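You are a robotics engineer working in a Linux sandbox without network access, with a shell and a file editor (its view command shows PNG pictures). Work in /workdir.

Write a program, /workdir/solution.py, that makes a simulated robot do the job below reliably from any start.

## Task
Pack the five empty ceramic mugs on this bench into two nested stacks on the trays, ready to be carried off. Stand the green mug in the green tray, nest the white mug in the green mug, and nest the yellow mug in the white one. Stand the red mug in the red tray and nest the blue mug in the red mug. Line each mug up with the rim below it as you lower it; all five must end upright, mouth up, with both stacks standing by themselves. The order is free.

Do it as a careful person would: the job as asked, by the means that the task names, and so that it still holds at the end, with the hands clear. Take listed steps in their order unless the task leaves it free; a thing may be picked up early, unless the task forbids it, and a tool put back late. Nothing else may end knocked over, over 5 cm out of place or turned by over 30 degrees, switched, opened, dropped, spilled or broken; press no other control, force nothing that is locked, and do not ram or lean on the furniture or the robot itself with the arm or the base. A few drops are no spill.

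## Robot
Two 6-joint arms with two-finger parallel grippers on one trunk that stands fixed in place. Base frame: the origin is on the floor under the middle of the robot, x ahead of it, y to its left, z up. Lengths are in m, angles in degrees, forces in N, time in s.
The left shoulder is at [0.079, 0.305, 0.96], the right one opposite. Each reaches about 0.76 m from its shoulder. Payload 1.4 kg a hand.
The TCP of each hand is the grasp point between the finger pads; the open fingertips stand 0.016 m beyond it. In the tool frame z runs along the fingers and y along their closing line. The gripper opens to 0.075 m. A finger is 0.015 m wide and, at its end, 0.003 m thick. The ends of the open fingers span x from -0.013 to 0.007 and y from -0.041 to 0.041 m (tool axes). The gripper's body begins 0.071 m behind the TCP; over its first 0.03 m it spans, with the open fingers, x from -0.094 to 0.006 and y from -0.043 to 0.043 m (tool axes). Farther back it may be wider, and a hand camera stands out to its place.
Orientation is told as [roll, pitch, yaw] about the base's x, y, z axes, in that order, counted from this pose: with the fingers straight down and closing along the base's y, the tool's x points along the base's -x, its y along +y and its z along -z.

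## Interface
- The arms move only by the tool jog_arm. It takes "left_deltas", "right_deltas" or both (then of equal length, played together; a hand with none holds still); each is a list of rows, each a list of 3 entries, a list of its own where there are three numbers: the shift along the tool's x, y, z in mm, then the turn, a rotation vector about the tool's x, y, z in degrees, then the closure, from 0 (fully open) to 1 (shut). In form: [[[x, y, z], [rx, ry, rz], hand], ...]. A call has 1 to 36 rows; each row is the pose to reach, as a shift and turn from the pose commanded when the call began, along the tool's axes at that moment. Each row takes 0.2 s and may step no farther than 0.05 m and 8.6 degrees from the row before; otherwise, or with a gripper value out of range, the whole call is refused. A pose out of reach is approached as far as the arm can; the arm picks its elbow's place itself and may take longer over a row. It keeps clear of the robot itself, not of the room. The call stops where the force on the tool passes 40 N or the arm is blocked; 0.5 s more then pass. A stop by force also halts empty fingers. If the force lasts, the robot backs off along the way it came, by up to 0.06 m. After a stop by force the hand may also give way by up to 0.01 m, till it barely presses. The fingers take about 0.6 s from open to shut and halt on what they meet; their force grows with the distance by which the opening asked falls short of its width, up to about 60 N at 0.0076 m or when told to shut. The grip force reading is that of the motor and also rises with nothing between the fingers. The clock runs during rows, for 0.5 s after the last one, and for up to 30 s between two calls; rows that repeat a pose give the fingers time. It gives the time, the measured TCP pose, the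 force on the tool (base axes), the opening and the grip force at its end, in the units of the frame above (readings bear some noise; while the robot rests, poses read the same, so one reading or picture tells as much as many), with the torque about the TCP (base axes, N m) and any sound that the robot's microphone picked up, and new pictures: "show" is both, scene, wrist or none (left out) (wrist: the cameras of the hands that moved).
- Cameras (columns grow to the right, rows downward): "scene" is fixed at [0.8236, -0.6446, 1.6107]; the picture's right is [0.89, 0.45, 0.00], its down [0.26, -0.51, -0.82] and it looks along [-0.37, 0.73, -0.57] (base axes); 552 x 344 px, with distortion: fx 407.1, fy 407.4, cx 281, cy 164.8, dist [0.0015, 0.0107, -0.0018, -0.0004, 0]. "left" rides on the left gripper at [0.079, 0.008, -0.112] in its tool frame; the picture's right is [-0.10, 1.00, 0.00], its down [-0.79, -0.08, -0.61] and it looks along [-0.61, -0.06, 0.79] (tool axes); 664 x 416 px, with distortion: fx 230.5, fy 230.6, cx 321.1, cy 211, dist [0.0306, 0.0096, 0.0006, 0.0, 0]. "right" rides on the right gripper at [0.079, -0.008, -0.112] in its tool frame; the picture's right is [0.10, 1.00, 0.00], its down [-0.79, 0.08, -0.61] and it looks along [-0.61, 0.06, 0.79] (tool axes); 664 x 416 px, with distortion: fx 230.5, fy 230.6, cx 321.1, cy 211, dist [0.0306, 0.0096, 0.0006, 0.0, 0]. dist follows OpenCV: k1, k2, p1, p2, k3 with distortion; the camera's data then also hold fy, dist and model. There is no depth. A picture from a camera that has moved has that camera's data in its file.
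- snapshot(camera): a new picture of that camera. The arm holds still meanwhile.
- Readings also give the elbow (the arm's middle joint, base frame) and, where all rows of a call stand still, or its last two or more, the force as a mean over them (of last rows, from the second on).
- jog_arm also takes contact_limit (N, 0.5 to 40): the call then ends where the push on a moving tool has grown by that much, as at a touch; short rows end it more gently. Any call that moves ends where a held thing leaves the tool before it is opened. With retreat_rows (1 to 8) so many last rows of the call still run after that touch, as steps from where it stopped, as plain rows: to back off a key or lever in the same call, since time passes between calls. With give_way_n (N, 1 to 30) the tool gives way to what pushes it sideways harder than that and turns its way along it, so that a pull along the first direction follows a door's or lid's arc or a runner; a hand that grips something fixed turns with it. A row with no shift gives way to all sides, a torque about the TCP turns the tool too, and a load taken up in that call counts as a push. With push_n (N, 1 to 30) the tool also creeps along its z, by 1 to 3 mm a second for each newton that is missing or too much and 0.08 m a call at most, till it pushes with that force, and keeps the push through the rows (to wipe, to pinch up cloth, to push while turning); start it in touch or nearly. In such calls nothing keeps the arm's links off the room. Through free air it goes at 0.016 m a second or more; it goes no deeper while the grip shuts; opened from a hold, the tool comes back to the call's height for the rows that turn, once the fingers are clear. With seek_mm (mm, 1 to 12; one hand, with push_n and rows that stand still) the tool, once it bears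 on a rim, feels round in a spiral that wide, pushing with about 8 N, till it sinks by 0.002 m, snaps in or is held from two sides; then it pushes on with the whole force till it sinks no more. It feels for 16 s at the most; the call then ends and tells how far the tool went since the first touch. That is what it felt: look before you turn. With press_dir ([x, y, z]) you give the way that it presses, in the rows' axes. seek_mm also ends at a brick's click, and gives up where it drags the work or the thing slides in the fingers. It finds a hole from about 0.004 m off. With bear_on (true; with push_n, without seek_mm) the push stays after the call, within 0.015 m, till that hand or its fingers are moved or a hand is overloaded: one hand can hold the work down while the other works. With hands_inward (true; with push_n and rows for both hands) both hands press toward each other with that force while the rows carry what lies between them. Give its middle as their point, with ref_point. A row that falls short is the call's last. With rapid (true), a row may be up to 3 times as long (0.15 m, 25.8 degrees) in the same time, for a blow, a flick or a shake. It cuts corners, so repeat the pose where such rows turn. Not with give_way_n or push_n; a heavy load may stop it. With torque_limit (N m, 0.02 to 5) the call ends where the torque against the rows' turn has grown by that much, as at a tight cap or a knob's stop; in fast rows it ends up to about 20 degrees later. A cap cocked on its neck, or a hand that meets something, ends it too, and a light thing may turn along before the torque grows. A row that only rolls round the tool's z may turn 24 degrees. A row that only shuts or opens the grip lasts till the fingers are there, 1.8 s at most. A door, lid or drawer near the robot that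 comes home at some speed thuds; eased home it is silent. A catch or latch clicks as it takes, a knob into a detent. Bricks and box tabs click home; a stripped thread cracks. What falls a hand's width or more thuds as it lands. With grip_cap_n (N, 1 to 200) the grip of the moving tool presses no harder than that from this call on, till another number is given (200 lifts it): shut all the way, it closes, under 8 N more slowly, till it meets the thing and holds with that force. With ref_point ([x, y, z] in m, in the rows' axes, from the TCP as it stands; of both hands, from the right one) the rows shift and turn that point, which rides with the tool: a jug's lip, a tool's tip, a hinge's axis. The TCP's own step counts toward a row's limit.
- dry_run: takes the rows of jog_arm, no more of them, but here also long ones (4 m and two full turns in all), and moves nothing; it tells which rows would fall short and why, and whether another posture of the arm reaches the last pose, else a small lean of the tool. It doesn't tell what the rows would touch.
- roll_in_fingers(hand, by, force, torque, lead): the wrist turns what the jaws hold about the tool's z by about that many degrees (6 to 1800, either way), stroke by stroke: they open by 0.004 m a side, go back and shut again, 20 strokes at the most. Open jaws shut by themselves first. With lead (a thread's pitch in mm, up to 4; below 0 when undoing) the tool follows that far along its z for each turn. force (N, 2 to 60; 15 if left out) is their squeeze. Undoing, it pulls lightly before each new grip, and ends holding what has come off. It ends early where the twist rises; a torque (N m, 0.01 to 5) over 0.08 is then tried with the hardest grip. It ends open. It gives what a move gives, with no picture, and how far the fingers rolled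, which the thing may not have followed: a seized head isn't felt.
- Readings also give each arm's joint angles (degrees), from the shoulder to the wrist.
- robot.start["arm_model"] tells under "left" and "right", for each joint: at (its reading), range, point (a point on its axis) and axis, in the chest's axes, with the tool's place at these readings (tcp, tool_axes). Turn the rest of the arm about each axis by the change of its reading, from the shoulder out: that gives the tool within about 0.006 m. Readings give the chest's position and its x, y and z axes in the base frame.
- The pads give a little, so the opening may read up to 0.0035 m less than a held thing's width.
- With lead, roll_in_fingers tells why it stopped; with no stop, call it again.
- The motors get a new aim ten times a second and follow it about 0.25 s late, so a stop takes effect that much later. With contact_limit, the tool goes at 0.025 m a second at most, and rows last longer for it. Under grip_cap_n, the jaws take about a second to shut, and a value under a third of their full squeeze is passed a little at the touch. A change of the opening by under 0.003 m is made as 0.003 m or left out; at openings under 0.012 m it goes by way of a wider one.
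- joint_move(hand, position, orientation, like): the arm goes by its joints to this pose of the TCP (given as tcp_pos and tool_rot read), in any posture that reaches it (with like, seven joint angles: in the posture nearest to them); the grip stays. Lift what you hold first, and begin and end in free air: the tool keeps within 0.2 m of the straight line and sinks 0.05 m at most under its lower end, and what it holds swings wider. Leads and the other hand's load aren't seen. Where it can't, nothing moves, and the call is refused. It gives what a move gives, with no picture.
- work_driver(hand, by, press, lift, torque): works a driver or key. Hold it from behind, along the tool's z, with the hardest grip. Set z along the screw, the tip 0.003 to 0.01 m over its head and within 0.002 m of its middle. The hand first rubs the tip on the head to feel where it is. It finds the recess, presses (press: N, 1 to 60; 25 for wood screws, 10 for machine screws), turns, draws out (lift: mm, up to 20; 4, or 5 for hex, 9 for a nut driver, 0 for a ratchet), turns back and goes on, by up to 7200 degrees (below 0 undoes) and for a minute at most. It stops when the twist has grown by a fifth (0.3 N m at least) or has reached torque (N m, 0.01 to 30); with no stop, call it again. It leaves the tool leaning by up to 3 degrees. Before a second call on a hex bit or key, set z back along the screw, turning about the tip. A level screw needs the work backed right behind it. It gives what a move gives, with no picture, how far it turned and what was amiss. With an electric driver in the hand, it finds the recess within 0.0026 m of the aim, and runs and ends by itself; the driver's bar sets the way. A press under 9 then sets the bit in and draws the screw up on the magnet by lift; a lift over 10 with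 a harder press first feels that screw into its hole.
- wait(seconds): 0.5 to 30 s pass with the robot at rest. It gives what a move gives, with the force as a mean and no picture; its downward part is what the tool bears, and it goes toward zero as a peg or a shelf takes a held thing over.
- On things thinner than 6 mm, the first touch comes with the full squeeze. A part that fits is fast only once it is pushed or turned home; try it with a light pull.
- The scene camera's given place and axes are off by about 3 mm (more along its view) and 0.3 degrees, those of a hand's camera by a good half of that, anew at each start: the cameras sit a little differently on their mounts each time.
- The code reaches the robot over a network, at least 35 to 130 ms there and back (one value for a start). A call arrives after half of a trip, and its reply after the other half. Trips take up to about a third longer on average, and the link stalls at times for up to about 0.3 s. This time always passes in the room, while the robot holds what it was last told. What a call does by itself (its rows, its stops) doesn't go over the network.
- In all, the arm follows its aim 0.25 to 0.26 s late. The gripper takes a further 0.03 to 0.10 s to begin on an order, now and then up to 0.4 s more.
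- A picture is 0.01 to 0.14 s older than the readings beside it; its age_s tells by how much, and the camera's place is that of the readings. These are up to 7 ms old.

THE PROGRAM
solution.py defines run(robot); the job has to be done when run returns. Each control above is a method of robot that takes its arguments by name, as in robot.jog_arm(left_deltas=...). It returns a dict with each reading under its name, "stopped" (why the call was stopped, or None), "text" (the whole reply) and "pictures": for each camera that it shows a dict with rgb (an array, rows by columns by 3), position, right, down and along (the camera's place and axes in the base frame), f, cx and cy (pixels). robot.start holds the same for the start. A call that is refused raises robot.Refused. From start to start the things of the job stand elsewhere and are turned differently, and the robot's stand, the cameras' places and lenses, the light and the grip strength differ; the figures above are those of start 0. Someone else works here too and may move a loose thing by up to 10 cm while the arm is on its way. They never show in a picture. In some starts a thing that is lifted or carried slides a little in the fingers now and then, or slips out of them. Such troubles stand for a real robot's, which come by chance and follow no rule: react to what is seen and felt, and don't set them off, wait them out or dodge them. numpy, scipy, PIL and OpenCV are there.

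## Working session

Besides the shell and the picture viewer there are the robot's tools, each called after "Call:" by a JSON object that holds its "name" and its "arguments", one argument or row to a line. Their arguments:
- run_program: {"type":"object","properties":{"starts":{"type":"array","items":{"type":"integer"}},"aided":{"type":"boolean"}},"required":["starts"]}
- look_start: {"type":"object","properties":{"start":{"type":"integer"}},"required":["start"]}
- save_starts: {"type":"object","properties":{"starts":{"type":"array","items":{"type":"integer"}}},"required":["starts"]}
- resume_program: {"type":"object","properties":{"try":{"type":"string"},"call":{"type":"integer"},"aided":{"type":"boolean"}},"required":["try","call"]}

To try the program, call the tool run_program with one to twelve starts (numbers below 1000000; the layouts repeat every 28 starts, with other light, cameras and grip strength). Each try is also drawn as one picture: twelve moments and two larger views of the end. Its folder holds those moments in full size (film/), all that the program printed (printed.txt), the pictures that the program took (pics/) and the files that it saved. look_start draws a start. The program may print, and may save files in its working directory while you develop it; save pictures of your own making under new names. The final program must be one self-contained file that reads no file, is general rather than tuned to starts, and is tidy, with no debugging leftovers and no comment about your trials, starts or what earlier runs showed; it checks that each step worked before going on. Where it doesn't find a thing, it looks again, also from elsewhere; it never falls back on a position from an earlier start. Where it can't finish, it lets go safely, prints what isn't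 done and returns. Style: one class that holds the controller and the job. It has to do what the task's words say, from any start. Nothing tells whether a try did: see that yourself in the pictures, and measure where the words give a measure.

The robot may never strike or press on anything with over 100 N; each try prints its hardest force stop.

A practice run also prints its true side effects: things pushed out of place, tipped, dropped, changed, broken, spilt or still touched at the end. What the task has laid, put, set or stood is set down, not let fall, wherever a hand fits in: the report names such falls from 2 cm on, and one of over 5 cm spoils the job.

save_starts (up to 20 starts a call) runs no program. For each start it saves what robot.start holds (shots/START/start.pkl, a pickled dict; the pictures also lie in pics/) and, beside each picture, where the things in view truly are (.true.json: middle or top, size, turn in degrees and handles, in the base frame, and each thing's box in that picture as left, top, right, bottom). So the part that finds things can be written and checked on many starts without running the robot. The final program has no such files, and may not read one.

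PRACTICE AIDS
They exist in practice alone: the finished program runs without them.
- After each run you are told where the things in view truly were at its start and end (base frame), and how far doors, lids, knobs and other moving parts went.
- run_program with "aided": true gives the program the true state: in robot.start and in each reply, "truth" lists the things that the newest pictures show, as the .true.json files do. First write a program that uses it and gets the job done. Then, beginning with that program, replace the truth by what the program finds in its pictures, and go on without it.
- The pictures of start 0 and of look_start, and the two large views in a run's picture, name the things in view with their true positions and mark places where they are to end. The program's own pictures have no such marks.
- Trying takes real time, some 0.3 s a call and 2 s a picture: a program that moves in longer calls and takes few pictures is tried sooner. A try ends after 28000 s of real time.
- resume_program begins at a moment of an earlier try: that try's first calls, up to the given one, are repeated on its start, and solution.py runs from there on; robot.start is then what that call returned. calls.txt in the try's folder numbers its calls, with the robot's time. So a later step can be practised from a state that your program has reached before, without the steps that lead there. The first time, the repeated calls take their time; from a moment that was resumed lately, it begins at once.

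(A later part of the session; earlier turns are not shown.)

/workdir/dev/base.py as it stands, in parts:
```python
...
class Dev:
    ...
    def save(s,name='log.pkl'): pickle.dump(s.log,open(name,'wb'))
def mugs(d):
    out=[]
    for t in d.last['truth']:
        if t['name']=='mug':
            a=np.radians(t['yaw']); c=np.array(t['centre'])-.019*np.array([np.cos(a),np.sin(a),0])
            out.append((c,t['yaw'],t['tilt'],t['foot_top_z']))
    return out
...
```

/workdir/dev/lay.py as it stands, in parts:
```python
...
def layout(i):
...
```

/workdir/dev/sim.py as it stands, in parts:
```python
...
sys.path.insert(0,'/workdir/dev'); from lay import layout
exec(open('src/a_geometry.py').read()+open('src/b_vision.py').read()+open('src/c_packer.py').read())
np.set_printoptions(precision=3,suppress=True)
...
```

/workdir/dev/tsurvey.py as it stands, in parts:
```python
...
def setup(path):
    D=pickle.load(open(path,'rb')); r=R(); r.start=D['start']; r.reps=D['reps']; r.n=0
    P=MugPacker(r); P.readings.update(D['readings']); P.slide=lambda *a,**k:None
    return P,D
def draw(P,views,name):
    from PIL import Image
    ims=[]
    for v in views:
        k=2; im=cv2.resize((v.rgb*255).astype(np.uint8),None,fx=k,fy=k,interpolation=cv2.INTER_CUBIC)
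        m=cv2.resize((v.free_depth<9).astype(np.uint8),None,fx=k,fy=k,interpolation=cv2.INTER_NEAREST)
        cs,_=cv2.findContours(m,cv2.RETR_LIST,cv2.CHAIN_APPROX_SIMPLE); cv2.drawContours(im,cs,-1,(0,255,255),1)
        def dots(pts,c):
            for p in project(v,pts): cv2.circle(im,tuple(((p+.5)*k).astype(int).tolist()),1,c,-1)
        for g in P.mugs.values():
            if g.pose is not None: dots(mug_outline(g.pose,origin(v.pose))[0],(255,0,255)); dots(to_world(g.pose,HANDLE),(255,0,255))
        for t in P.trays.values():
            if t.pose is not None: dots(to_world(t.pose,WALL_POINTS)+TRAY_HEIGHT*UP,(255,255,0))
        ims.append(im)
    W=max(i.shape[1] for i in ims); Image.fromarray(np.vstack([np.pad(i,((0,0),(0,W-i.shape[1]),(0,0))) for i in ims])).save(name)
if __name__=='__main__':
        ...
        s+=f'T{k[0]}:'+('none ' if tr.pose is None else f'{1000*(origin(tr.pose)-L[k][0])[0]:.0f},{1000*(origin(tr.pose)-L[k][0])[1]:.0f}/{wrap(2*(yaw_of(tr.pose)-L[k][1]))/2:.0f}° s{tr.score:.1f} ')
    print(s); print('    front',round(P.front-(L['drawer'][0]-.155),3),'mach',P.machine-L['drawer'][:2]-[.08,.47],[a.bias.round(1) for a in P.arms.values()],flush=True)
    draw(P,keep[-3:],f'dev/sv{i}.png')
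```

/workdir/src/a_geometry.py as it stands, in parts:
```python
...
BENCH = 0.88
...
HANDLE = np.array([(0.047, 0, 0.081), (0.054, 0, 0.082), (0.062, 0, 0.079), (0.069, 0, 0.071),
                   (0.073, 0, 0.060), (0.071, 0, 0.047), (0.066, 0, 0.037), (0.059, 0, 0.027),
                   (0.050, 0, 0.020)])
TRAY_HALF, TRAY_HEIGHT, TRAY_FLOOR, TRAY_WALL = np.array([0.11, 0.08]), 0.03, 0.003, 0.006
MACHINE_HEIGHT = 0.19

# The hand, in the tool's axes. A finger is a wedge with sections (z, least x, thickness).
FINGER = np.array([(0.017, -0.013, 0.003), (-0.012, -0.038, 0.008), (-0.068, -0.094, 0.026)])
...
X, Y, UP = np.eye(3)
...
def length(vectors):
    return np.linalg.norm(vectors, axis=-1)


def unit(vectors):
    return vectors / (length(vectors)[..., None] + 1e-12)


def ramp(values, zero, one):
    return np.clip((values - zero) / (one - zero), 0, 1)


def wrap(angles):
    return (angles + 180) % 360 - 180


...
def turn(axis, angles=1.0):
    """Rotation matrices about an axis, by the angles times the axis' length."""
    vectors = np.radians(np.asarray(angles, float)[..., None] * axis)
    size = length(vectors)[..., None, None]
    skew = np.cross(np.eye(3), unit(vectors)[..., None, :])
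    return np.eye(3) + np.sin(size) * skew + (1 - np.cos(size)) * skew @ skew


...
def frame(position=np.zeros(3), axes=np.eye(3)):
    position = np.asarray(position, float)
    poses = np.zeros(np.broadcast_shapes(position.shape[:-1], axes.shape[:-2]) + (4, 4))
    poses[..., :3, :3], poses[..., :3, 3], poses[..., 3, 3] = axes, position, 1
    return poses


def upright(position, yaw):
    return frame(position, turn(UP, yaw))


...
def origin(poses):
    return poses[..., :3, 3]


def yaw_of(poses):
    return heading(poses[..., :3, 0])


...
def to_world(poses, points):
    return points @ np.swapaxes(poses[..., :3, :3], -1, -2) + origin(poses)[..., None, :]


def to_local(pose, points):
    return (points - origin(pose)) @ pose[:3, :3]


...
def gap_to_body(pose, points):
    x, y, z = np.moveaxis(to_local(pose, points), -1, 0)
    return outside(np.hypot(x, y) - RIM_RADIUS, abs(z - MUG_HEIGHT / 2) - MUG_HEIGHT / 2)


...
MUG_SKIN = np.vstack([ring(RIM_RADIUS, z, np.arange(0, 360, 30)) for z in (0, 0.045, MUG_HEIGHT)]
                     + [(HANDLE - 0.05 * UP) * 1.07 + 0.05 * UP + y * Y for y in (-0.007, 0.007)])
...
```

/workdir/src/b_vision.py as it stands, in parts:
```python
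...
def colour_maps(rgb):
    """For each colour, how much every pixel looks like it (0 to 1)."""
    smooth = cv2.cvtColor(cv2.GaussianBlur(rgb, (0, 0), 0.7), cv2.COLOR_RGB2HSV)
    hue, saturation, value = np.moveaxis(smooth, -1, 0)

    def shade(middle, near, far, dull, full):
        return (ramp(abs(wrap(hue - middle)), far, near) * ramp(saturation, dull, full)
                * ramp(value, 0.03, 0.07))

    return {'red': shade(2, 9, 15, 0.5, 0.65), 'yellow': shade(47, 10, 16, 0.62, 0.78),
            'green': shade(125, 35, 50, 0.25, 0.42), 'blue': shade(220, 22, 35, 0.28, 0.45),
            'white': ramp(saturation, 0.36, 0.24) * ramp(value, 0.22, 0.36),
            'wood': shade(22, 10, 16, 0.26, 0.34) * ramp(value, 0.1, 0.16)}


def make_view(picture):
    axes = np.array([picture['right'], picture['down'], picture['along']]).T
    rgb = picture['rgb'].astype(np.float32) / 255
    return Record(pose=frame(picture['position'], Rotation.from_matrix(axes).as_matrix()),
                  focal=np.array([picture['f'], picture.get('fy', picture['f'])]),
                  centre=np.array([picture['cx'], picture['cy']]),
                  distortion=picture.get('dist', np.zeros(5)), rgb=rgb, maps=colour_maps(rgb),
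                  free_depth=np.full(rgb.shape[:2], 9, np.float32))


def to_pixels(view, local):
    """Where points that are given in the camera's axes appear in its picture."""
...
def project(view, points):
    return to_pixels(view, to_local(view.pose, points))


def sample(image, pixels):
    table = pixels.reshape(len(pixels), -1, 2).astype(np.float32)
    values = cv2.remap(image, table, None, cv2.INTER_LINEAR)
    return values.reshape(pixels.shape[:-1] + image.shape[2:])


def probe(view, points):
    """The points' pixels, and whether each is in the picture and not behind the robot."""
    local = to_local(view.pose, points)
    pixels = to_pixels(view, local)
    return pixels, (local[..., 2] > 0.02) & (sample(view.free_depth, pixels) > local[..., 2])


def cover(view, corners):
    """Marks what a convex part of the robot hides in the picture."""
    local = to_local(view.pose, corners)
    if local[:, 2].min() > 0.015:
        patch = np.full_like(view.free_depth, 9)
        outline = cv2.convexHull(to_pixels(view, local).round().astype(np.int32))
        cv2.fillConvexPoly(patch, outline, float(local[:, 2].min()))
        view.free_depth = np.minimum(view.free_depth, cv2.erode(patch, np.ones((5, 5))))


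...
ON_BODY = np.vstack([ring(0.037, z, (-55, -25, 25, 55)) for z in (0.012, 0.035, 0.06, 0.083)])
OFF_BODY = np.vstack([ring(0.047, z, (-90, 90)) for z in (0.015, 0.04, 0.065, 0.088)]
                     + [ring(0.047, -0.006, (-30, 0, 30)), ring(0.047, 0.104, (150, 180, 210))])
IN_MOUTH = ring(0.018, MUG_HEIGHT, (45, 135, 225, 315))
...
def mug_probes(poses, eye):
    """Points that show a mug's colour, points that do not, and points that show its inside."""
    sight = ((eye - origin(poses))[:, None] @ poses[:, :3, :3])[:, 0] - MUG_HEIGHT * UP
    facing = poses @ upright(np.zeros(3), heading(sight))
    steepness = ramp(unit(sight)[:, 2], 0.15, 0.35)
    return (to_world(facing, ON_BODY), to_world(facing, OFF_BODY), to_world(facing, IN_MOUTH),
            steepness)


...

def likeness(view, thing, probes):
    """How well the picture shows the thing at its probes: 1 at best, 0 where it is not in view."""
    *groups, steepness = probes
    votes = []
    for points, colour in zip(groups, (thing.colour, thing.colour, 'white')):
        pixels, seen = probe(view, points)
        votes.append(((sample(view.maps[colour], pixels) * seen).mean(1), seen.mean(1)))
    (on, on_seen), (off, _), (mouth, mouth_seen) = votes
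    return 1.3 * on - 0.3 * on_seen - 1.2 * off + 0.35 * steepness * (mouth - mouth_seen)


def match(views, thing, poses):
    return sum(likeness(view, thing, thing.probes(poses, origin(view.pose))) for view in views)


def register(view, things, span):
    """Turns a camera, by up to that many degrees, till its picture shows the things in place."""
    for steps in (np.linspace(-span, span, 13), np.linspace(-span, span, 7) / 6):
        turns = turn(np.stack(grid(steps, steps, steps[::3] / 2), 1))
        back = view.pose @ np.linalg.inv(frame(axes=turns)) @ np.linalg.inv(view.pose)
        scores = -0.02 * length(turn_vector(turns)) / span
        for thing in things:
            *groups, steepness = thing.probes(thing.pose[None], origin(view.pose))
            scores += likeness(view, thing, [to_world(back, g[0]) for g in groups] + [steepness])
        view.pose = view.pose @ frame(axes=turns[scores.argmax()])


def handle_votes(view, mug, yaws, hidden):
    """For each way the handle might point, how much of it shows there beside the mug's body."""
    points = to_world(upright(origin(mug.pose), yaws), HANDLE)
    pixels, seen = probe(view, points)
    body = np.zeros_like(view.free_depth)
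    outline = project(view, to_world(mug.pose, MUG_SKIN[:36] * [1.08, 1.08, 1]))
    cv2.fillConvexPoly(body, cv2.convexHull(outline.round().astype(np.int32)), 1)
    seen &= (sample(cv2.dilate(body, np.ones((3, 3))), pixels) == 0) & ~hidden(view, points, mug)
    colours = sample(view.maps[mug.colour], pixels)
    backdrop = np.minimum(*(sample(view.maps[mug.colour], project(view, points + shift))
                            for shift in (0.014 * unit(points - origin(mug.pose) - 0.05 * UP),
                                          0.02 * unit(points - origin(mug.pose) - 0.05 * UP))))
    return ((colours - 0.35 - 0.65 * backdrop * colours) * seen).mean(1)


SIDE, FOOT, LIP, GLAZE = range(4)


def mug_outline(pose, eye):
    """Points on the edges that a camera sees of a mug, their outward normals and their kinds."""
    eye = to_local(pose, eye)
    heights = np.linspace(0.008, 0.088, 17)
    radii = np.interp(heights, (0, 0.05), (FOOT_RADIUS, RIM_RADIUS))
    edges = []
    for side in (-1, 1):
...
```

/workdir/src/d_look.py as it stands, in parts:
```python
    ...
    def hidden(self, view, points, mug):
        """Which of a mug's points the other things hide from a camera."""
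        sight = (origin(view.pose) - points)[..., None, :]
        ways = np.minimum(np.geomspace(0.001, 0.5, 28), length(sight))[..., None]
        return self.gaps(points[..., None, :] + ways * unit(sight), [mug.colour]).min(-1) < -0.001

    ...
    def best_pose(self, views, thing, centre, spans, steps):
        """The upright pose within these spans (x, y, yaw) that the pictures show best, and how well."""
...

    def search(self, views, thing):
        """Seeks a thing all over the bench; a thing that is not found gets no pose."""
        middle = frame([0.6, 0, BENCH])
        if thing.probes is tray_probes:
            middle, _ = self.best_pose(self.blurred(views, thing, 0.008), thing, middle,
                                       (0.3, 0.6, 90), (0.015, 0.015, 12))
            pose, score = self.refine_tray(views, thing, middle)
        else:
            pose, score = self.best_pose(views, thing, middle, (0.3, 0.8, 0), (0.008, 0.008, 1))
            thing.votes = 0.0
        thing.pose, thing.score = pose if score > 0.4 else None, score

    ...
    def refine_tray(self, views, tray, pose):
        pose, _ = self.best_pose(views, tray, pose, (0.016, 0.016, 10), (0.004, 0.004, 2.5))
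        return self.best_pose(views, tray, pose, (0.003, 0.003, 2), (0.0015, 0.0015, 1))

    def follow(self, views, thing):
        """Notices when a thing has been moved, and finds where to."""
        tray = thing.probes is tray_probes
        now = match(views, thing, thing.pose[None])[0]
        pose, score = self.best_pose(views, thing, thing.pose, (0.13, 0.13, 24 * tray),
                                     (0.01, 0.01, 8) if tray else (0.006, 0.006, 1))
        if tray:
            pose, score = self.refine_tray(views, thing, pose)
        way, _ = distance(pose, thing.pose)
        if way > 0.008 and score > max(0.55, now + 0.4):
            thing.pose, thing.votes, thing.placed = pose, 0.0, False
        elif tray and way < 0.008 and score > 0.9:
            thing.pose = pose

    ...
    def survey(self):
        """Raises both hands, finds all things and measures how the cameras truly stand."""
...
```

View /workdir/dev/s.png

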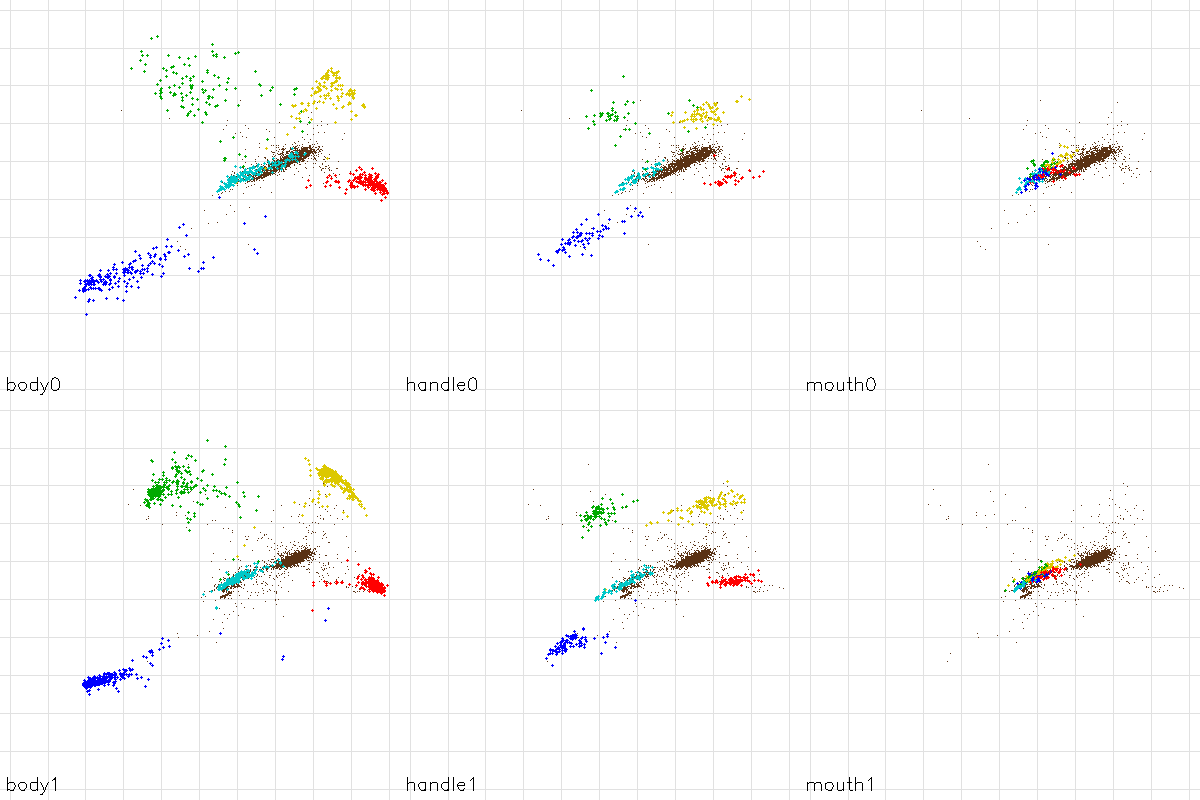

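```bash
cd /workdir; python3 - <<'EOF'
import re
p='src/b_vision.py'; s=open(p).read()
a=s.index('    def shade(middle'); b=s.index('def make_view')
s=s[:a]+'''    aside = saturation * np.sin(np.radians(hue - WOOD_HUE))

    def shade(middle, near, far):
        return ramp(abs(wrap(hue - middle)), far, near) * ramp(value, 0.04, 0.09)

    return {'red': shade(0, 18, 26) * ramp(aside, -0.09, -0.16) * ramp(saturation, 0.35, 0.5),
            'yellow': shade(46, 14, 22) * ramp(aside, 0.11, 0.18) * ramp(saturation, 0.35, 0.5),
            'green': shade(120, 42, 54) * ramp(saturation, 0.16, 0.3),
            'blue': shade(235, 35, 60) * ramp(saturation, 0.14, 0.3),
            'white': ramp(saturation, 0.48, 0.24) * ramp(value, 0.16, 0.3),
            'wood': shade(WOOD_HUE, 10, 16) * ramp(saturation, 0.2, 0.3) * ramp(value, 0.1, 0.16)}


'''+s[b:]
s=s.replace("smooth, -1, 0)\n\n    aside","smooth, -1, 0)\n    aside")
s=s.replace('''def cover(view, corners):
    """Marks what a convex part of the robot hides in the picture."""
    local = to_local(view.pose, corners)
    if local[:, 2].min() > 0.015:
        patch = np.full_like(view.free_depth, 9)
        outline = cv2.convexHull(to_pixels(view, local).round().astype(np.int32))
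        cv2.fillConvexPoly(patch, outline, float(local[:, 2].min()))
        view.free_depth = np.minimum(view.free_depth, cv2.erode(patch, np.ones((5, 5))))
''','''def silhouette(view, corners, margin):
    """Ones where a convex solid appears in the picture, and so many pixels around it."""
    patch = np.zeros_like(view.free_depth)
    cv2.fillConvexPoly(patch, cv2.convexHull(project(view, corners).round().astype(np.int32)), 1)
    return cv2.dilate(patch, np.ones((2 * margin + 1, 2 * margin + 1)))


def cover(view, corners):
    """Marks what a convex part of the robot hides in the picture."""
    depth = np.float32(to_local(view.pose, corners)[:, 2].min())
    if depth > 0.015:
        view.free_depth[(silhouette(view, corners, 2) > 0) & (view.free_depth > depth)] = depth
''')
a=s.index('def likeness'); b=s.index('def match')
s=s[:a]+'''def likeness(view, thing, probes):
    """How well the picture shows the thing at its probes: 1 at best, 0 where it is not in view."""
    def mean(image, points):
        pixels, seen = probe(view, points)
        return (sample(image, pixels) * seen).mean(1), seen.mean(1)

    inside, around, mouth, steepness = probes
    own = view.maps[thing.colour]
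    on, seen = mean(own, inside)
    if thing.probes is tray_probes:
        return 1.3 * on - 0.3 * seen - 1.2 * mean(own, around)[0]
    off, _ = mean(view.strays.get(thing.colour, own), around)
    pale, mouth_seen = mean(view.maps['white'] - (own if thing.colour != 'white' else 0), mouth)
    return ((1.3 * on - 0.3 * seen * ramp(steepness, 0.97, 0.85)) - 1.2 * off
            + 0.45 * ramp(steepness, 0.15, 0.35) * np.minimum(pale - 0.5 * mouth_seen, 0))


def discount(view, tray):
    """Notes how much of a tray's colour shows apart from the tray itself."""
    corners = np.array(list(product(*zip(-TRAY_HALF, TRAY_HALF), (0, TRAY_HEIGHT))))
    beside = 1 - 0.85 * silhouette(view, to_world(tray.pose, corners), 2)
    view.strays[tray.colour] = view.maps[tray.colour] * beside


'''+s[b:]
s=s.replace("maps=colour_maps(rgb),\n","maps=colour_maps(rgb),\n                  strays={},\n").replace("strays={},\n                  free_depth","strays={}, free_depth")
s=s.replace('''    steepness = ramp(unit(sight)[:, 2], 0.15, 0.35)
    return (to_world(facing, ON_BODY), to_world(facing, OFF_BODY), to_world(facing, IN_MOUTH),
            steepness)''','''    return [to_world(facing, points) for points in (ON_BODY, OFF_BODY, IN_MOUTH)] + [unit(sight)[:, 2]]''')
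s=s.replace('''    body = np.zeros_like(view.free_depth)
    outline = project(view, to_world(mug.pose, MUG_SKIN[:36] * [1.08, 1.08, 1]))
    cv2.fillConvexPoly(body, cv2.convexHull(outline.round().astype(np.int32)), 1)
    seen &= (sample(cv2.dilate(body, np.ones((3, 3))), pixels) == 0) & ~hidden(view, points, mug)
''','''    body = silhouette(view, to_world(mug.pose, MUG_SKIN[:36] * [1.08, 1.08, 1]), 1)
    seen &= (sample(body, pixels) == 0) & ~hidden(view, points, mug)
''')
open(p,'w').write(s)
p='src/a_geometry.py'; s=open(p).read()
s=s.replace("MACHINE_HEIGHT = 0.19\n","MACHINE_HEIGHT = 0.19\nWOOD_HUE = 24\n"); open(p,'w').write(s)
p='src/d_look.py'; s=open(p).read()
a=s.index('    def search('); b=s.index('    def follow(')
s=s[:a]+'''    def locate(self, views, thing, centre, spans):
        """The best pose within these spans, sought first in coarse steps and then in finer ones."""
        if thing.probes is tray_probes:
            stages = [(spans, (0.012, 0.012, 10)), ((0.016, 0.016, 10), (0.004, 0.004, 2.5)),
                      ((0.003, 0.003, 2), (0.0015, 0.0015, 1))]
        else:
            stages = [((*spans[:2], 0), (0.008, 0.008, 1)), ((0.012, 0.012, 0), (0.002, 0.002, 1))]
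            for view in views:
                if thing.colour in self.trays and self.trays[thing.colour].pose is not None:
                    discount(view, self.trays[thing.colour])
        for spans, steps in stages:
            centre, score = self.best_pose(views, thing, centre, spans, steps)
        return centre, score

    def search(self, views, thing):
        """Seeks a thing all over the bench; a thing that is not found gets no pose."""
        spans = (0.25, 0.5, 90) if thing.probes is tray_probes else (0.3, 0.8, 0)
        pose, thing.score = self.locate(views, thing, frame([0.6, 0, BENCH]), spans)
        thing.pose, thing.votes = pose if thing.score > 0.4 else None, 0.0

'''+s[b:]
s=s.replace('''        now = match(views, thing, thing.pose[None])[0]
        pose, score = self.best_pose(views, thing, thing.pose, (0.13, 0.13, 24 * tray),
                                     (0.01, 0.01, 8) if tray else (0.006, 0.006, 1))
        if tray:
            pose, score = self.refine_tray(views, thing, pose)
''','''        pose, score = self.locate(views, thing, thing.pose, (0.13, 0.13, 20))
        now = match(views, thing, thing.pose[None])[0]
''')
open(p,'w').write(s)
EOF
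python3 dev/tsurvey.py 0 1 2 3 5 7 > /tmp/a.txt & python3 dev/tsurvey.py 9 11 12 13 21 25 > /tmp/b.txt; wait; cat /tmp/a.txt /tmp/b.txt
```

```text
0 n3 22s w:1,-5/-0° s0.9 e79 | g:214,97/-101° s1.6 e11 | y:1,-5/2° s2.1 e162 | r:3,-4/1° s2.6 e182 | b:1,-3/1° s2.5 e170 | Tg:2,1/1° s1.2 Tr:2,-6/1° s2.1 
    front -0.03 mach [ 0.025 -0.025] [array([ 0.4, -0.5,  1.2, -1.7,  2.1, -4. ]), array([ 0.6,  1.1, -1. , -0.1,  1.6, -2.5])]
1 n3 23s w:-5,0/-4° s1.3 e77 | g:108,-86/148° s1.3 e13 | y:-4,3/0° s2.5 e168 | r:-3,2/3° s1.7 e129 | b:-4,3/0° s2.5 e192 | Tg:-3,1/1° s1.6 Tr:-4,0/1° s1.9 
    front -0.04 mach [ 0.015 -0.015] [array([ 0.5,  2.2, -0.5,  3. ,  0.4,  3.2]), array([-1.9,  1.1,  0.3,  0.4, -5.1,  0.8])]
2 n3 22s w:-1,-1/-3° s1.8 e141 | g:-1,-1/-4° s2.6 e168 | y:-3,2/1° s2.5 e178 | r:-2,5/-1° s2.3 e153 | b:-3,5/140° s1.9 e137 | Tg:-3,-1/0° s1.7 Tr:-3,0/-0° s1.6 
    front -0.25 mach [ 0.105 -0.015] [array([-0.4, -1.4,  0.2, -1.1,  0.3,  0.9]), array([ 1.9,  0. , -1. ,  1. ,  2. , -0.9])]
3 n3 22s w:-2,-10/-1° s1.5 e107 | g:283,24/64° s1.9 e16 | y:-1,-6/-0° s1.5 e116 | r:-1,-7/-2° s2.6 e196 | b:-2,-4/-0° s2.2 e144 | Tg:-4,-9/-1° s1.8 Tr:-3,-9/0° s2.7 
    front -0.1 mach [0.015 0.035] [array([ 0.1, -2. ,  2.5, -2.3,  1.7, -1.6]), array([-2.9, -2.7,  4.2, -2. , -2.8, -3.1])]
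5 n3 26s w:-2,-5/-2° s1.0 e106 | g:-2,-3/0° s2.0 e155 | y:-1,-3/-1° s2.5 e169 | r:-1,-2/3° s1.9 e132 | b:-2,-1/1° s2.6 e165 | Tg:-3,3/-0° s1.5 Tr:-0,0/0° s1.7 
    front -0.04 mach [ 0.075 -0.025] [array([-0.1, -1.2,  1.2, -0.9,  0.9, -0.1]), array([ 0.2, -1.8,  1.3, -1.6,  0.3,  0.6])]
7 n3 28s w:6,-3/0° s2.2 e123 | g:209,-61/-145° s1.8 e24 | y:8,-0/-1° s1.9 e124 | r:209,53/109° s1.8 e18 | b:8,2/-1° s2.4 e169 | Tg:8,-6/-0° s1.8 Tr:11,-1/-1° s1.7 
    front -0.03 mach [ 0.025 -0.015] [array([ 0.8, -2.2,  2.8, -3.9,  2.3, -0.5]), array([-0.7, -0.4,  1. , -1.4, -3.1,  1.1])]
9 n3 23s w:4,-1/-9° s1.7 e112 | g:231,-4/65° s1.6 e19 | y:4,1/-1° s1.3 e76 | r:3,1/1° s2.1 e142 | b:2,2/-1° s1.8 e131 | Tg:6,0/-1° s2.1 Tr:7,-2/-0° s1.9 
    front -0.1 mach [ 0.025 -0.015] [array([ 1.9, -1.3,  1.9, -1.2,  2.8,  2. ]), array([-0.7, -1.8,  1.3, -2.4, -1.8,  1.6])]
11 n3 23s w:4,0/-0° s0.9 e82 | g:3,3/-144° s1.9 e144 | y:3,3/-0° s1.9 e130 | r:2,3/0° s2.0 e130 | b:2,5/-80° s1.9 e141 | Tg:0,-2/0° s1.6 Tr:0,-1/-1° s2.0 
    front -0.15 mach [0.135 0.165] [array([-0.9,  2.6, -1.8,  1.2, -1.4,  0.9]), array([ 2. , -1.5,  2. , -1.4,  2.3, -0.9])]
12 n3 21s w:0,3/0° s0.6 e81 | g:2,6/-3° s2.7 e178 | y:0,7/2° s2.7 e173 | r:2,8/2° s2.9 e219 | b:3,7/-1° s1.8 e139 | Tg:1,4/1° s1.6 Tr:2,3/0° s2.2 
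    front -0.25 mach [ 0.075 -0.015] [array([ 1.9,  0.1, -0.7, -0.1,  2.7, -0.5]), array([ 3.3,  0.8, -0.8,  0.6,  2.4, -0.1])]
13 n3 26s w:-1,0/-1° s1.6 e102 | g:280,-172/-1° s1.6 e15 | y:1,2/-0° s1.6 e144 | r:251,38/-172° s1.7 e15 | b:-2,4/-93° s2.9 e192 | Tg:-0,-1/-0° s1.8 Tr:-1,-1/0° s2.1 
    front -0.1 mach [0.055 0.065] [array([ 0.1,  2.8, -0.8,  1.7, -1. ,  2. ]), array([ 0.7, -1.1,  1.3, -1.2,  0.3,  1.6])]
21 n3 28s w:-3,1/-2° s1.8 e102 | g:162,82/-140° s1.5 e12 | y:-1,1/0° s2.4 e172 | r:-1,-0/1° s1.9 e118 | b:0,2/-4° s1.9 e138 | Tg:2,0/1° s1.6 Tr:2,-2/-0° s1.9 
    front -0.1 mach [ 0.015 -0.015] [array([ 1.3, -1.7,  3. , -1.8,  1.6,  1.8]), array([ 0.4, -3.1,  2.1, -2.4,  1.8,  1.4])]
25 n3 29s w:309,-399/-39° s1.7 e73 | g:-7,-9/-9° s2.1 e128 | y:-4,-8/0° s2.0 e167 | r:-3,-8/-0° s2.2 e148 | b:-2,-7/-1° s1.9 e132 | Tg:-5,-8/-0° s1.1 Tr:-4,-6/1° s2.8 
    front -0.1 mach [ 0.015 -0.025] [array([-3.2, -0.3,  1.3,  0.5, -2.4, -0.6]), array([-1.9,  1.6,  0.1,  1.8, -1.9, -3.1])]
```

```bash
cd /workdir; python3 - <<'EOF'
p='src/b_vision.py'; s=open(p).read()
a=s.index("    on, seen = mean(own, inside)"); b=s.index('def discount')
s=s[:a]+'''    on, seen = mean(own, inside)
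    if thing.probes is tray_probes:
        return on - 0.3 * (seen - on) - 1.2 * mean(own, around)[0]
    stray = view.strays.get(thing.colour, own)
    pale, mouth_seen = mean(view.maps['white'] - (own if thing.colour != 'white' else 0), mouth)
    return (mean(stray, inside)[0] - 1.2 * mean(stray, around)[0]
            - 0.3 * ramp(steepness, 0.97, 0.85) * (seen - on)
            + 0.45 * ramp(steepness, 0.15, 0.35) * np.minimum(pale - 0.5 * mouth_seen, 0))


'''+s[b:]
open(p,'w').write(s)
p='dev/tsurvey.py'; s=open(p).read()
s=s.replace("k=2; im=","k=1; im=").replace("cv2.circle(im,tuple(((p+.5)*k).astype(int).tolist()),1,c,-1)","cv2.circle(im,tuple(((p+.5)*k).astype(int).tolist()),0,c,-1)")
s=s.replace("W=max(i.shape[1] for i in ims); Image.fromarray(np.vstack([np.pad(i,((0,0),(0,W-i.shape[1]),(0,0))) for i in ims])).save(name)","Image.fromarray(np.hstack([ims[0]]+[i[:344] for i in ims[1:]])).save(name)")
open(p,'w').write(s)
EOF
cat > dev/both.sh <<'EOF'
python3 $1 0 1 2 3 5 7 > /tmp/a.txt & python3 $1 9 11 12 13 21 25 > /tmp/b.txt; wait; cat /tmp/a.txt /tmp/b.txt
EOF
sed -i 's/,\[a.bias.round(1) for a in P.arms.values()\]//; s/print(s); print(.    front./print(s,"front"/' dev/tsurvey.py; bash dev/both.sh dev/tsurvey.py; python3 -c "
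from PIL import Image; import numpy as np
Image.fromarray(np.vstack([np.array(Image.open(f'dev/sv{i}.png')) for i in (2,11,25)])).save('dev/s.png')"
```

```text
0 n3 31s w:1,-6/-0° s0.9 e80 | g:2,-7/-32° s1.7 e93 | y:-0,-5/2° s2.1 e162 | r:2,-4/1° s2.6 e181 | b:1,-4/1° s2.5 e170 | Tg:3,1/1° s1.2 Tr:2,-6/1° s2.1  front -0.03 mach [ 0.025 -0.025]
1 n3 27s w:-6,-0/-4° s1.1 e78 | g:-7,3/1° s1.0 e64 | y:-4,3/3° s2.4 e167 | r:-4,2/3° s1.7 e129 | b:-5,3/0° s2.5 e191 | Tg:-5,1/1° s1.6 Tr:-4,-1/0° s1.9  front -0.04 mach [ 0.015 -0.015]
2 n3 26s w:-2,-1/-3° s1.7 e141 | g:-2,-1/-4° s2.6 e168 | y:-3,2/1° s2.5 e177 | r:-2,5/-1° s2.2 e154 | b:-3,5/140° s1.9 e137 | Tg:-4,-1/0° s1.7 Tr:-3,0/0° s1.6  front -0.25 mach [ 0.095 -0.015]
3 n3 27s w:-4,-11/-1° s1.5 e106 | g:-2,-7/157° s0.7 e58 | y:-2,-8/3° s1.5 e108 | r:-3,-8/-2° s2.6 e202 | b:-3,-4/-0° s2.2 e145 | Tg:-3,-8/-1° s1.9 Tr:-3,-8/0° s2.7  front -0.1 mach [0.015 0.035]
5 n3 30s w:-1,-4/-2° s1.0 e106 | g:-2,-3/0° s1.6 e156 | y:-0,-2/-1° s2.5 e170 | r:-1,-2/3° s1.5 e132 | b:-2,-1/1° s2.4 e166 | Tg:-2,3/0° s1.5 Tr:0,1/0° s1.7  front -0.04 mach [ 0.075 -0.025]
7 n3 22s w:7,-3/0° s2.2 e119 | g:8,2/-1° s1.4 e67 | y:9,0/-1° s1.9 e123 | r:6,3/1° s1.8 e126 | b:10,3/-1° s2.4 e170 | Tg:9,-5/0° s1.8 Tr:12,1/-1° s1.7  front -0.03 mach [ 0.025 -0.015]
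9 n3 27s w:4,-1/-9° s1.7 e110 | g:3,1/-148° s1.5 e61 | y:5,0/-1° s1.3 e75 | r:3,1/1° s2.1 e141 | b:2,2/-1° s1.8 e130 | Tg:6,1/-1° s1.9 Tr:8,-1/-0° s2.0  front -0.1 mach [ 0.025 -0.015]
11 n3 27s w:4,0/-0° s0.9 e82 | g:3,3/-144° s1.5 e142 | y:3,3/-0° s1.9 e133 | r:2,3/0° s2.0 e130 | b:1,5/-80° s1.9 e141 | Tg:1,-2/0° s1.6 Tr:1,-1/-1° s2.2  front -0.15 mach [0.135 0.165]
12 n3 25s w:0,3/0° s0.6 e81 | g:1,6/-3° s2.1 e179 | y:0,7/2° s2.7 e173 | r:2,8/2° s2.6 e219 | b:3,7/-1° s1.8 e139 | Tg:1,4/1° s1.6 Tr:2,3/0° s2.2  front -0.25 mach [ 0.075 -0.015]
13 n3 26s w:-0,-0/-1° s1.5 e100 | g:1,1/-1° s1.4 e62 | y:1,1/-0° s1.6 e142 | r:0,-0/-1° s1.5 e100 | b:-0,1/-0° s2.9 e209 | Tg:1,-2/0° s1.8 Tr:1,-1/-0° s2.1  front -0.1 mach [0.055 0.065]
21 n3 26s w:-4,1/-2° s1.6 e102 | g:-3,2/1° s1.1 e67 | y:-2,2/0° s2.4 e162 | r:-2,1/1° s1.8 e117 | b:-1,3/-1° s1.9 e140 | Tg:-1,-0/1° s1.6 Tr:-3,1/0° s2.2  front -0.1 mach [ 0.015 -0.015]
25 n3 23s w:309,-399/-39° s1.7 e72 | g:-7,-8/-9° s1.9 e128 | y:-4,-8/0° s2.0 e168 | r:-3,-8/-0° s2.2 e149 | b:-2,-7/-1° s1.9 e132 | Tg:-5,-8/-0° s1.1 Tr:-4,-6/0° s2.8  front -0.1 mach [ 0.015 -0.025]
```

View /workdir/dev/s.png

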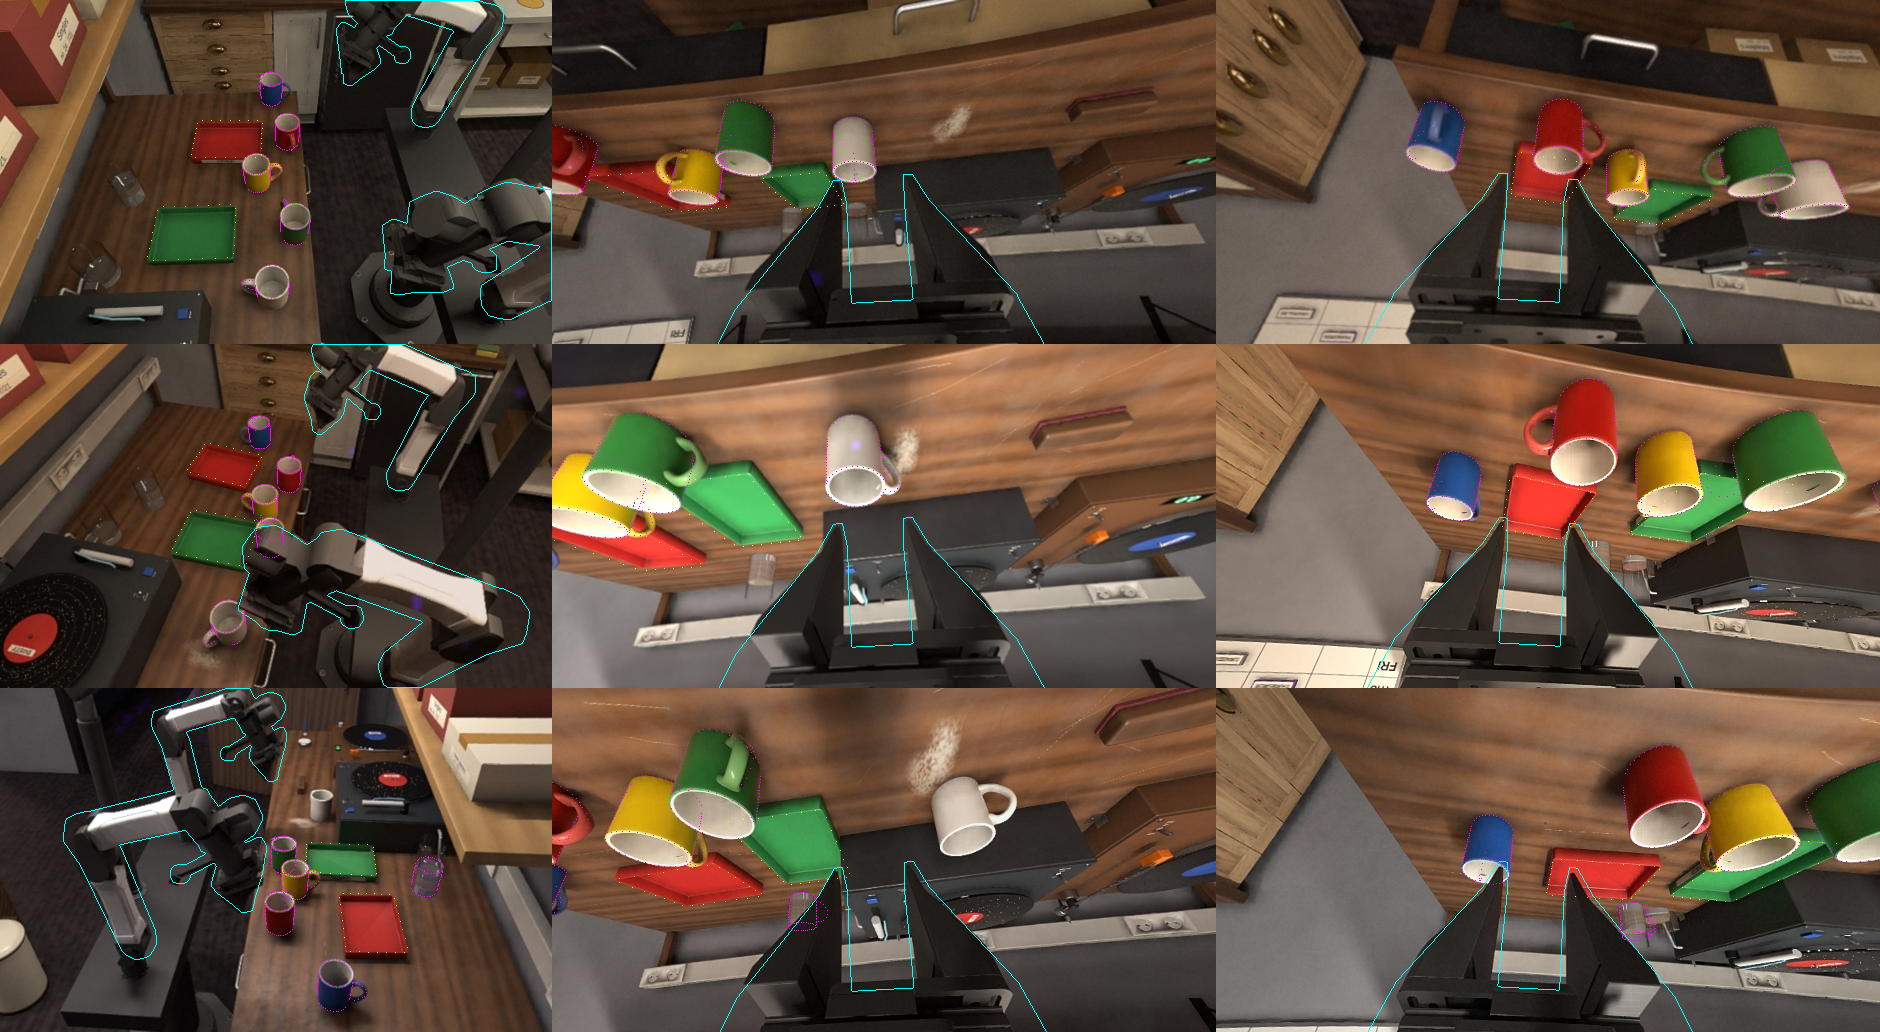

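```bash
cd /workdir; python3 - <<'EOF'
p='src/b_vision.py'; s=open(p).read()
a=s.index("def handle_votes"); b=s.index('SIDE, FOOT, LIP')
s=s[:a]+'''def handle_votes(view, mug, yaws, hidden):
    """For each way the handle might point, how much of it shows there: a band of the mug's colour
    that stands out from what lies at both of its sides."""
    poses = frame(origin(mug.pose), turn(UP, yaws))
    points = to_world(poses, HANDLE)
    sight = unit(origin(view.pose) - points)
    across = unit(np.cross(np.gradient(points, axis=1), sight))
    half = np.hypot(0.0045, 0.0045 * (across * poses[:, None, :3, 1]).sum(-1))
    pixels, seen = probe(view, points)
    edge = project(view, points + half[..., None] * across) - pixels
    ways = np.linspace(0.005, 0.12, 16)[:, None, None, None]
    seen &= (gap_to_body(mug.pose, points + ways * sight).min(0) > 0) & ~hidden(view, points, mug)
    tones, band = np.sqrt(view.rgb), 0
    for shift in (-0.8, 0, 0.8):
        middle = pixels + shift * unit(edge)
        steps = [length(sample(tones, middle + side * (edge + 1.5 * unit(edge)))
                        - sample(tones, middle + side * (edge - unit(edge)))) for side in (-1, 1)]
        own = sample(view.maps[mug.colour], middle)
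        band = np.maximum(band, own * ramp(np.minimum(*steps), 0.025, 0.12))
    before_body = gap_to_body(mug.pose, points - ways * sight).min(0) < 0.003
    return ((band - np.where(before_body, 0.2, 0.4)) * seen).mean(1)


'''+s[b:]
open(p,'w').write(s)
EOF
cat > dev/thandle.py <<'EOF'
import sys; sys.argv=sys.argv[:1]
exec(open('dev/tsurvey.py').read().split("if __name__")[0])
TP=pickle.load(open('dev/trueposes.pkl','rb')); yaws=np.arange(-180,180,3.); E=[]; rng=np.random.default_rng(0)
for i in TP:
    P,D=setup(f'runs/015_start{i}/survey.pkl'); L=layout(i%28)
    for (c,y),k in zip(L['mugs'],['white','green','yellow','red','blue']): P.mugs[k].pose=upright(c,y)
    for k in P.trays: P.trays[k].pose=upright([*L[k][0][:2],BENCH],L[k][1])
    P.machine=L['drawer'][:2]+[.08,.47]; P.front=.3; views=[]
    for c,T in zip(('scene','left','right'),TP[i]): v=P.view(c); v.pose=T; views.append(v)
    s=f'{i:2} '
    for m in P.mugs.values():
        V=np.array([handle_votes(v,m,yaws,P.hidden) for v in views]); V=sum(np.roll(V,k,1)*(3-abs(k))/9 for k in range(-2,3)); err=wrap(yaws-yaw_of(m.pose)); T=V.sum(0)
        e=err[T.argmax()]; mg=T[abs(err)<12].max()-T[abs(err)>25].max(); E.append((abs(e),mg))
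        s+=f'{m.colour[0]} {e:4.0f} m{mg:5.2f} ('+' '.join(f'{x[abs(err)<6].max():4.1f}' for x in V)+') '
    print(s)
E=np.array(E); print(np.sort(E[:,0])[-10:].round(),np.sort(E[:,1])[:10])
EOF
python3 dev/thandle.py
```

```text
 0 g   -2 m 0.10 (-0.2 -0.0  0.0) w    0 m 0.26 ( 0.0  0.2  0.0) y   -1 m 1.47 ( 0.4  0.3  0.4) r    1 m 1.07 ( 0.5  0.5  0.0) b    1 m 1.23 ( 0.1  0.5  0.4) 
 1 g    1 m 1.14 ( 0.4  0.4  0.0) w   -1 m 0.87 ( 0.3  0.3  0.0) y    0 m 1.22 ( 0.4  0.1  0.3) r    0 m 0.75 ( 0.5  0.3  0.0) b   -0 m 0.51 (-0.1  0.0  0.4) 
11 g    3 m 0.64 ( 0.0  0.5 -0.0) w    0 m 0.83 ( 0.2  0.3  0.0) y    0 m 0.89 ( 0.5  0.3 -0.1) r   -0 m 0.36 (-0.1  0.0  0.3) b  -77 m-0.12 (-0.3  0.0  0.1) 
12 g   -3 m 0.69 ( 0.6  0.3  0.0) w   -0 m 0.78 ( 0.2  0.6  0.0) y   -1 m 1.66 ( 0.6  0.6  0.5) r    2 m 1.16 ( 0.8  0.5  0.0) b   -1 m 0.57 ( 0.0  0.0  0.4) 
13 g   -1 m 0.56 ( 0.4  0.0  0.0) w    2 m 1.50 ( 0.6  0.6  0.0) y    0 m 0.82 ( 0.0  0.4  0.3) r   -1 m 0.13 (-0.1  0.0  0.1) b    0 m 0.49 ( 0.1  0.2  0.0) 
 2 g   -1 m 0.99 ( 0.1 -0.0  0.4) w   -0 m 0.66 ( 0.1  0.0  0.2) y    1 m 1.96 ( 0.6  0.6  0.6) r   -1 m 1.56 ( 0.6  0.3  0.4) b   -1 m 0.27 (-0.2  0.0  0.3) 
21 g   -2 m 0.95 ( 0.3  0.2  0.3) w    1 m 1.01 ( 0.5  0.6  0.0) y    0 m 1.06 ( 0.5  0.3  0.2) r   -2 m 0.85 ( 0.2  0.0  0.3) b   -4 m 0.58 ( 0.5  0.1 -0.0) 
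25 g    0 m 0.28 ( 0.0  0.1  0.0) w    0 m 0.37 ( 0.2  0.5  0.0) y    0 m 0.83 ( 0.2  0.3  0.3) r    3 m 0.41 (-0.1  0.3  0.1) b   -1 m 0.83 ( 0.4  0.0  0.0) 
 3 g  148 m-0.33 (-0.3 -0.0  0.0) w   -4 m 1.21 ( 0.6  0.5  0.0) y    3 m 0.77 ( 0.4  0.4  0.0) r   -2 m 1.12 ( 0.7  0.0  0.5) b    0 m 1.34 ( 0.0  0.4  0.5) 
 5 g   -3 m 1.17 ( 0.6  0.1  0.4) w   -2 m 1.42 ( 0.6  0.3  0.6) y   -1 m 0.90 ( 0.4 -0.0  0.5) r   -0 m 0.89 ( 0.5  0.0  0.4) b   -2 m 1.35 ( 0.5  0.4  0.4) 
 7 g   -1 m 0.65 ( 0.3  0.3  0.0) w   -3 m 1.67 ( 0.4  0.6  0.6) y   -1 m 0.55 ( 0.0  0.0  0.5) r    1 m 0.57 ( 0.1  0.0  0.4) b   -1 m 0.20 ( 0.0  0.3  0.0) 
 9 g   -1 m 0.51 ( 0.4  0.1  0.0) w   -0 m 0.64 ( 0.5  0.2  0.0) y   -1 m 0.95 ( 0.4  0.2  0.3) r   -2 m 0.78 ( 0.2  0.0  0.4) b   -1 m 1.07 ( 0.3  0.0  0.5) 
[  3.   3.   3.   3.   3.   3.   4.   4.  77. 148.] [-0.325 -0.115  0.1    0.127  0.199  0.257  0.267  0.279  0.364  0.367]
```

```bash
cd /workdir; cat > dev/crop.py <<'EOF'
import sys; sys.argv,A=sys.argv[:1],sys.argv[1:]
exec(open('dev/tsurvey.py').read().split("if __name__")[0])
from PIL import Image
TP=pickle.load(open('dev/trueposes.pkl','rb')); rows=[]
for a in A:
    i,k=a.split(':'); i=int(i); P,D=setup(f'runs/015_start{i}/survey.pkl'); L=layout(i%28); c,y=L['mugs'][['white','green','yellow','red','blue'].index(k)]; T=upright(c,y); row=[]
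    for cam,C in zip(('scene','left','right'),TP[i]):
        v=P.view(cam); v.pose=C; p=project(v,c+.05*UP); z=v.focal[0]*.1/max(to_local(C,c)[2],.1); s=100/z
        M=np.array([[s,0,100-s*p[0]],[0,s,100-s*p[1]]]); im=cv2.warpAffine((v.rgb**.7*255).astype(np.uint8),M,(200,200),flags=cv2.INTER_CUBIC)
        for q in project(v,to_world(T,HANDLE)): cv2.circle(im,tuple((M@[*q,1]).astype(int).tolist()),1,(255,0,255),-1)
        row.append(im)
    rows.append(np.hstack(row))
Image.fromarray(np.vstack([np.hstack(rows[j:j+2]) for j in range(0,len(rows),2)])).save('dev/s.png')
EOF
python3 dev/crop.py 11:blue 3:green 0:green 2:blue 13:red 7:blue
```

```text
(no output)
```

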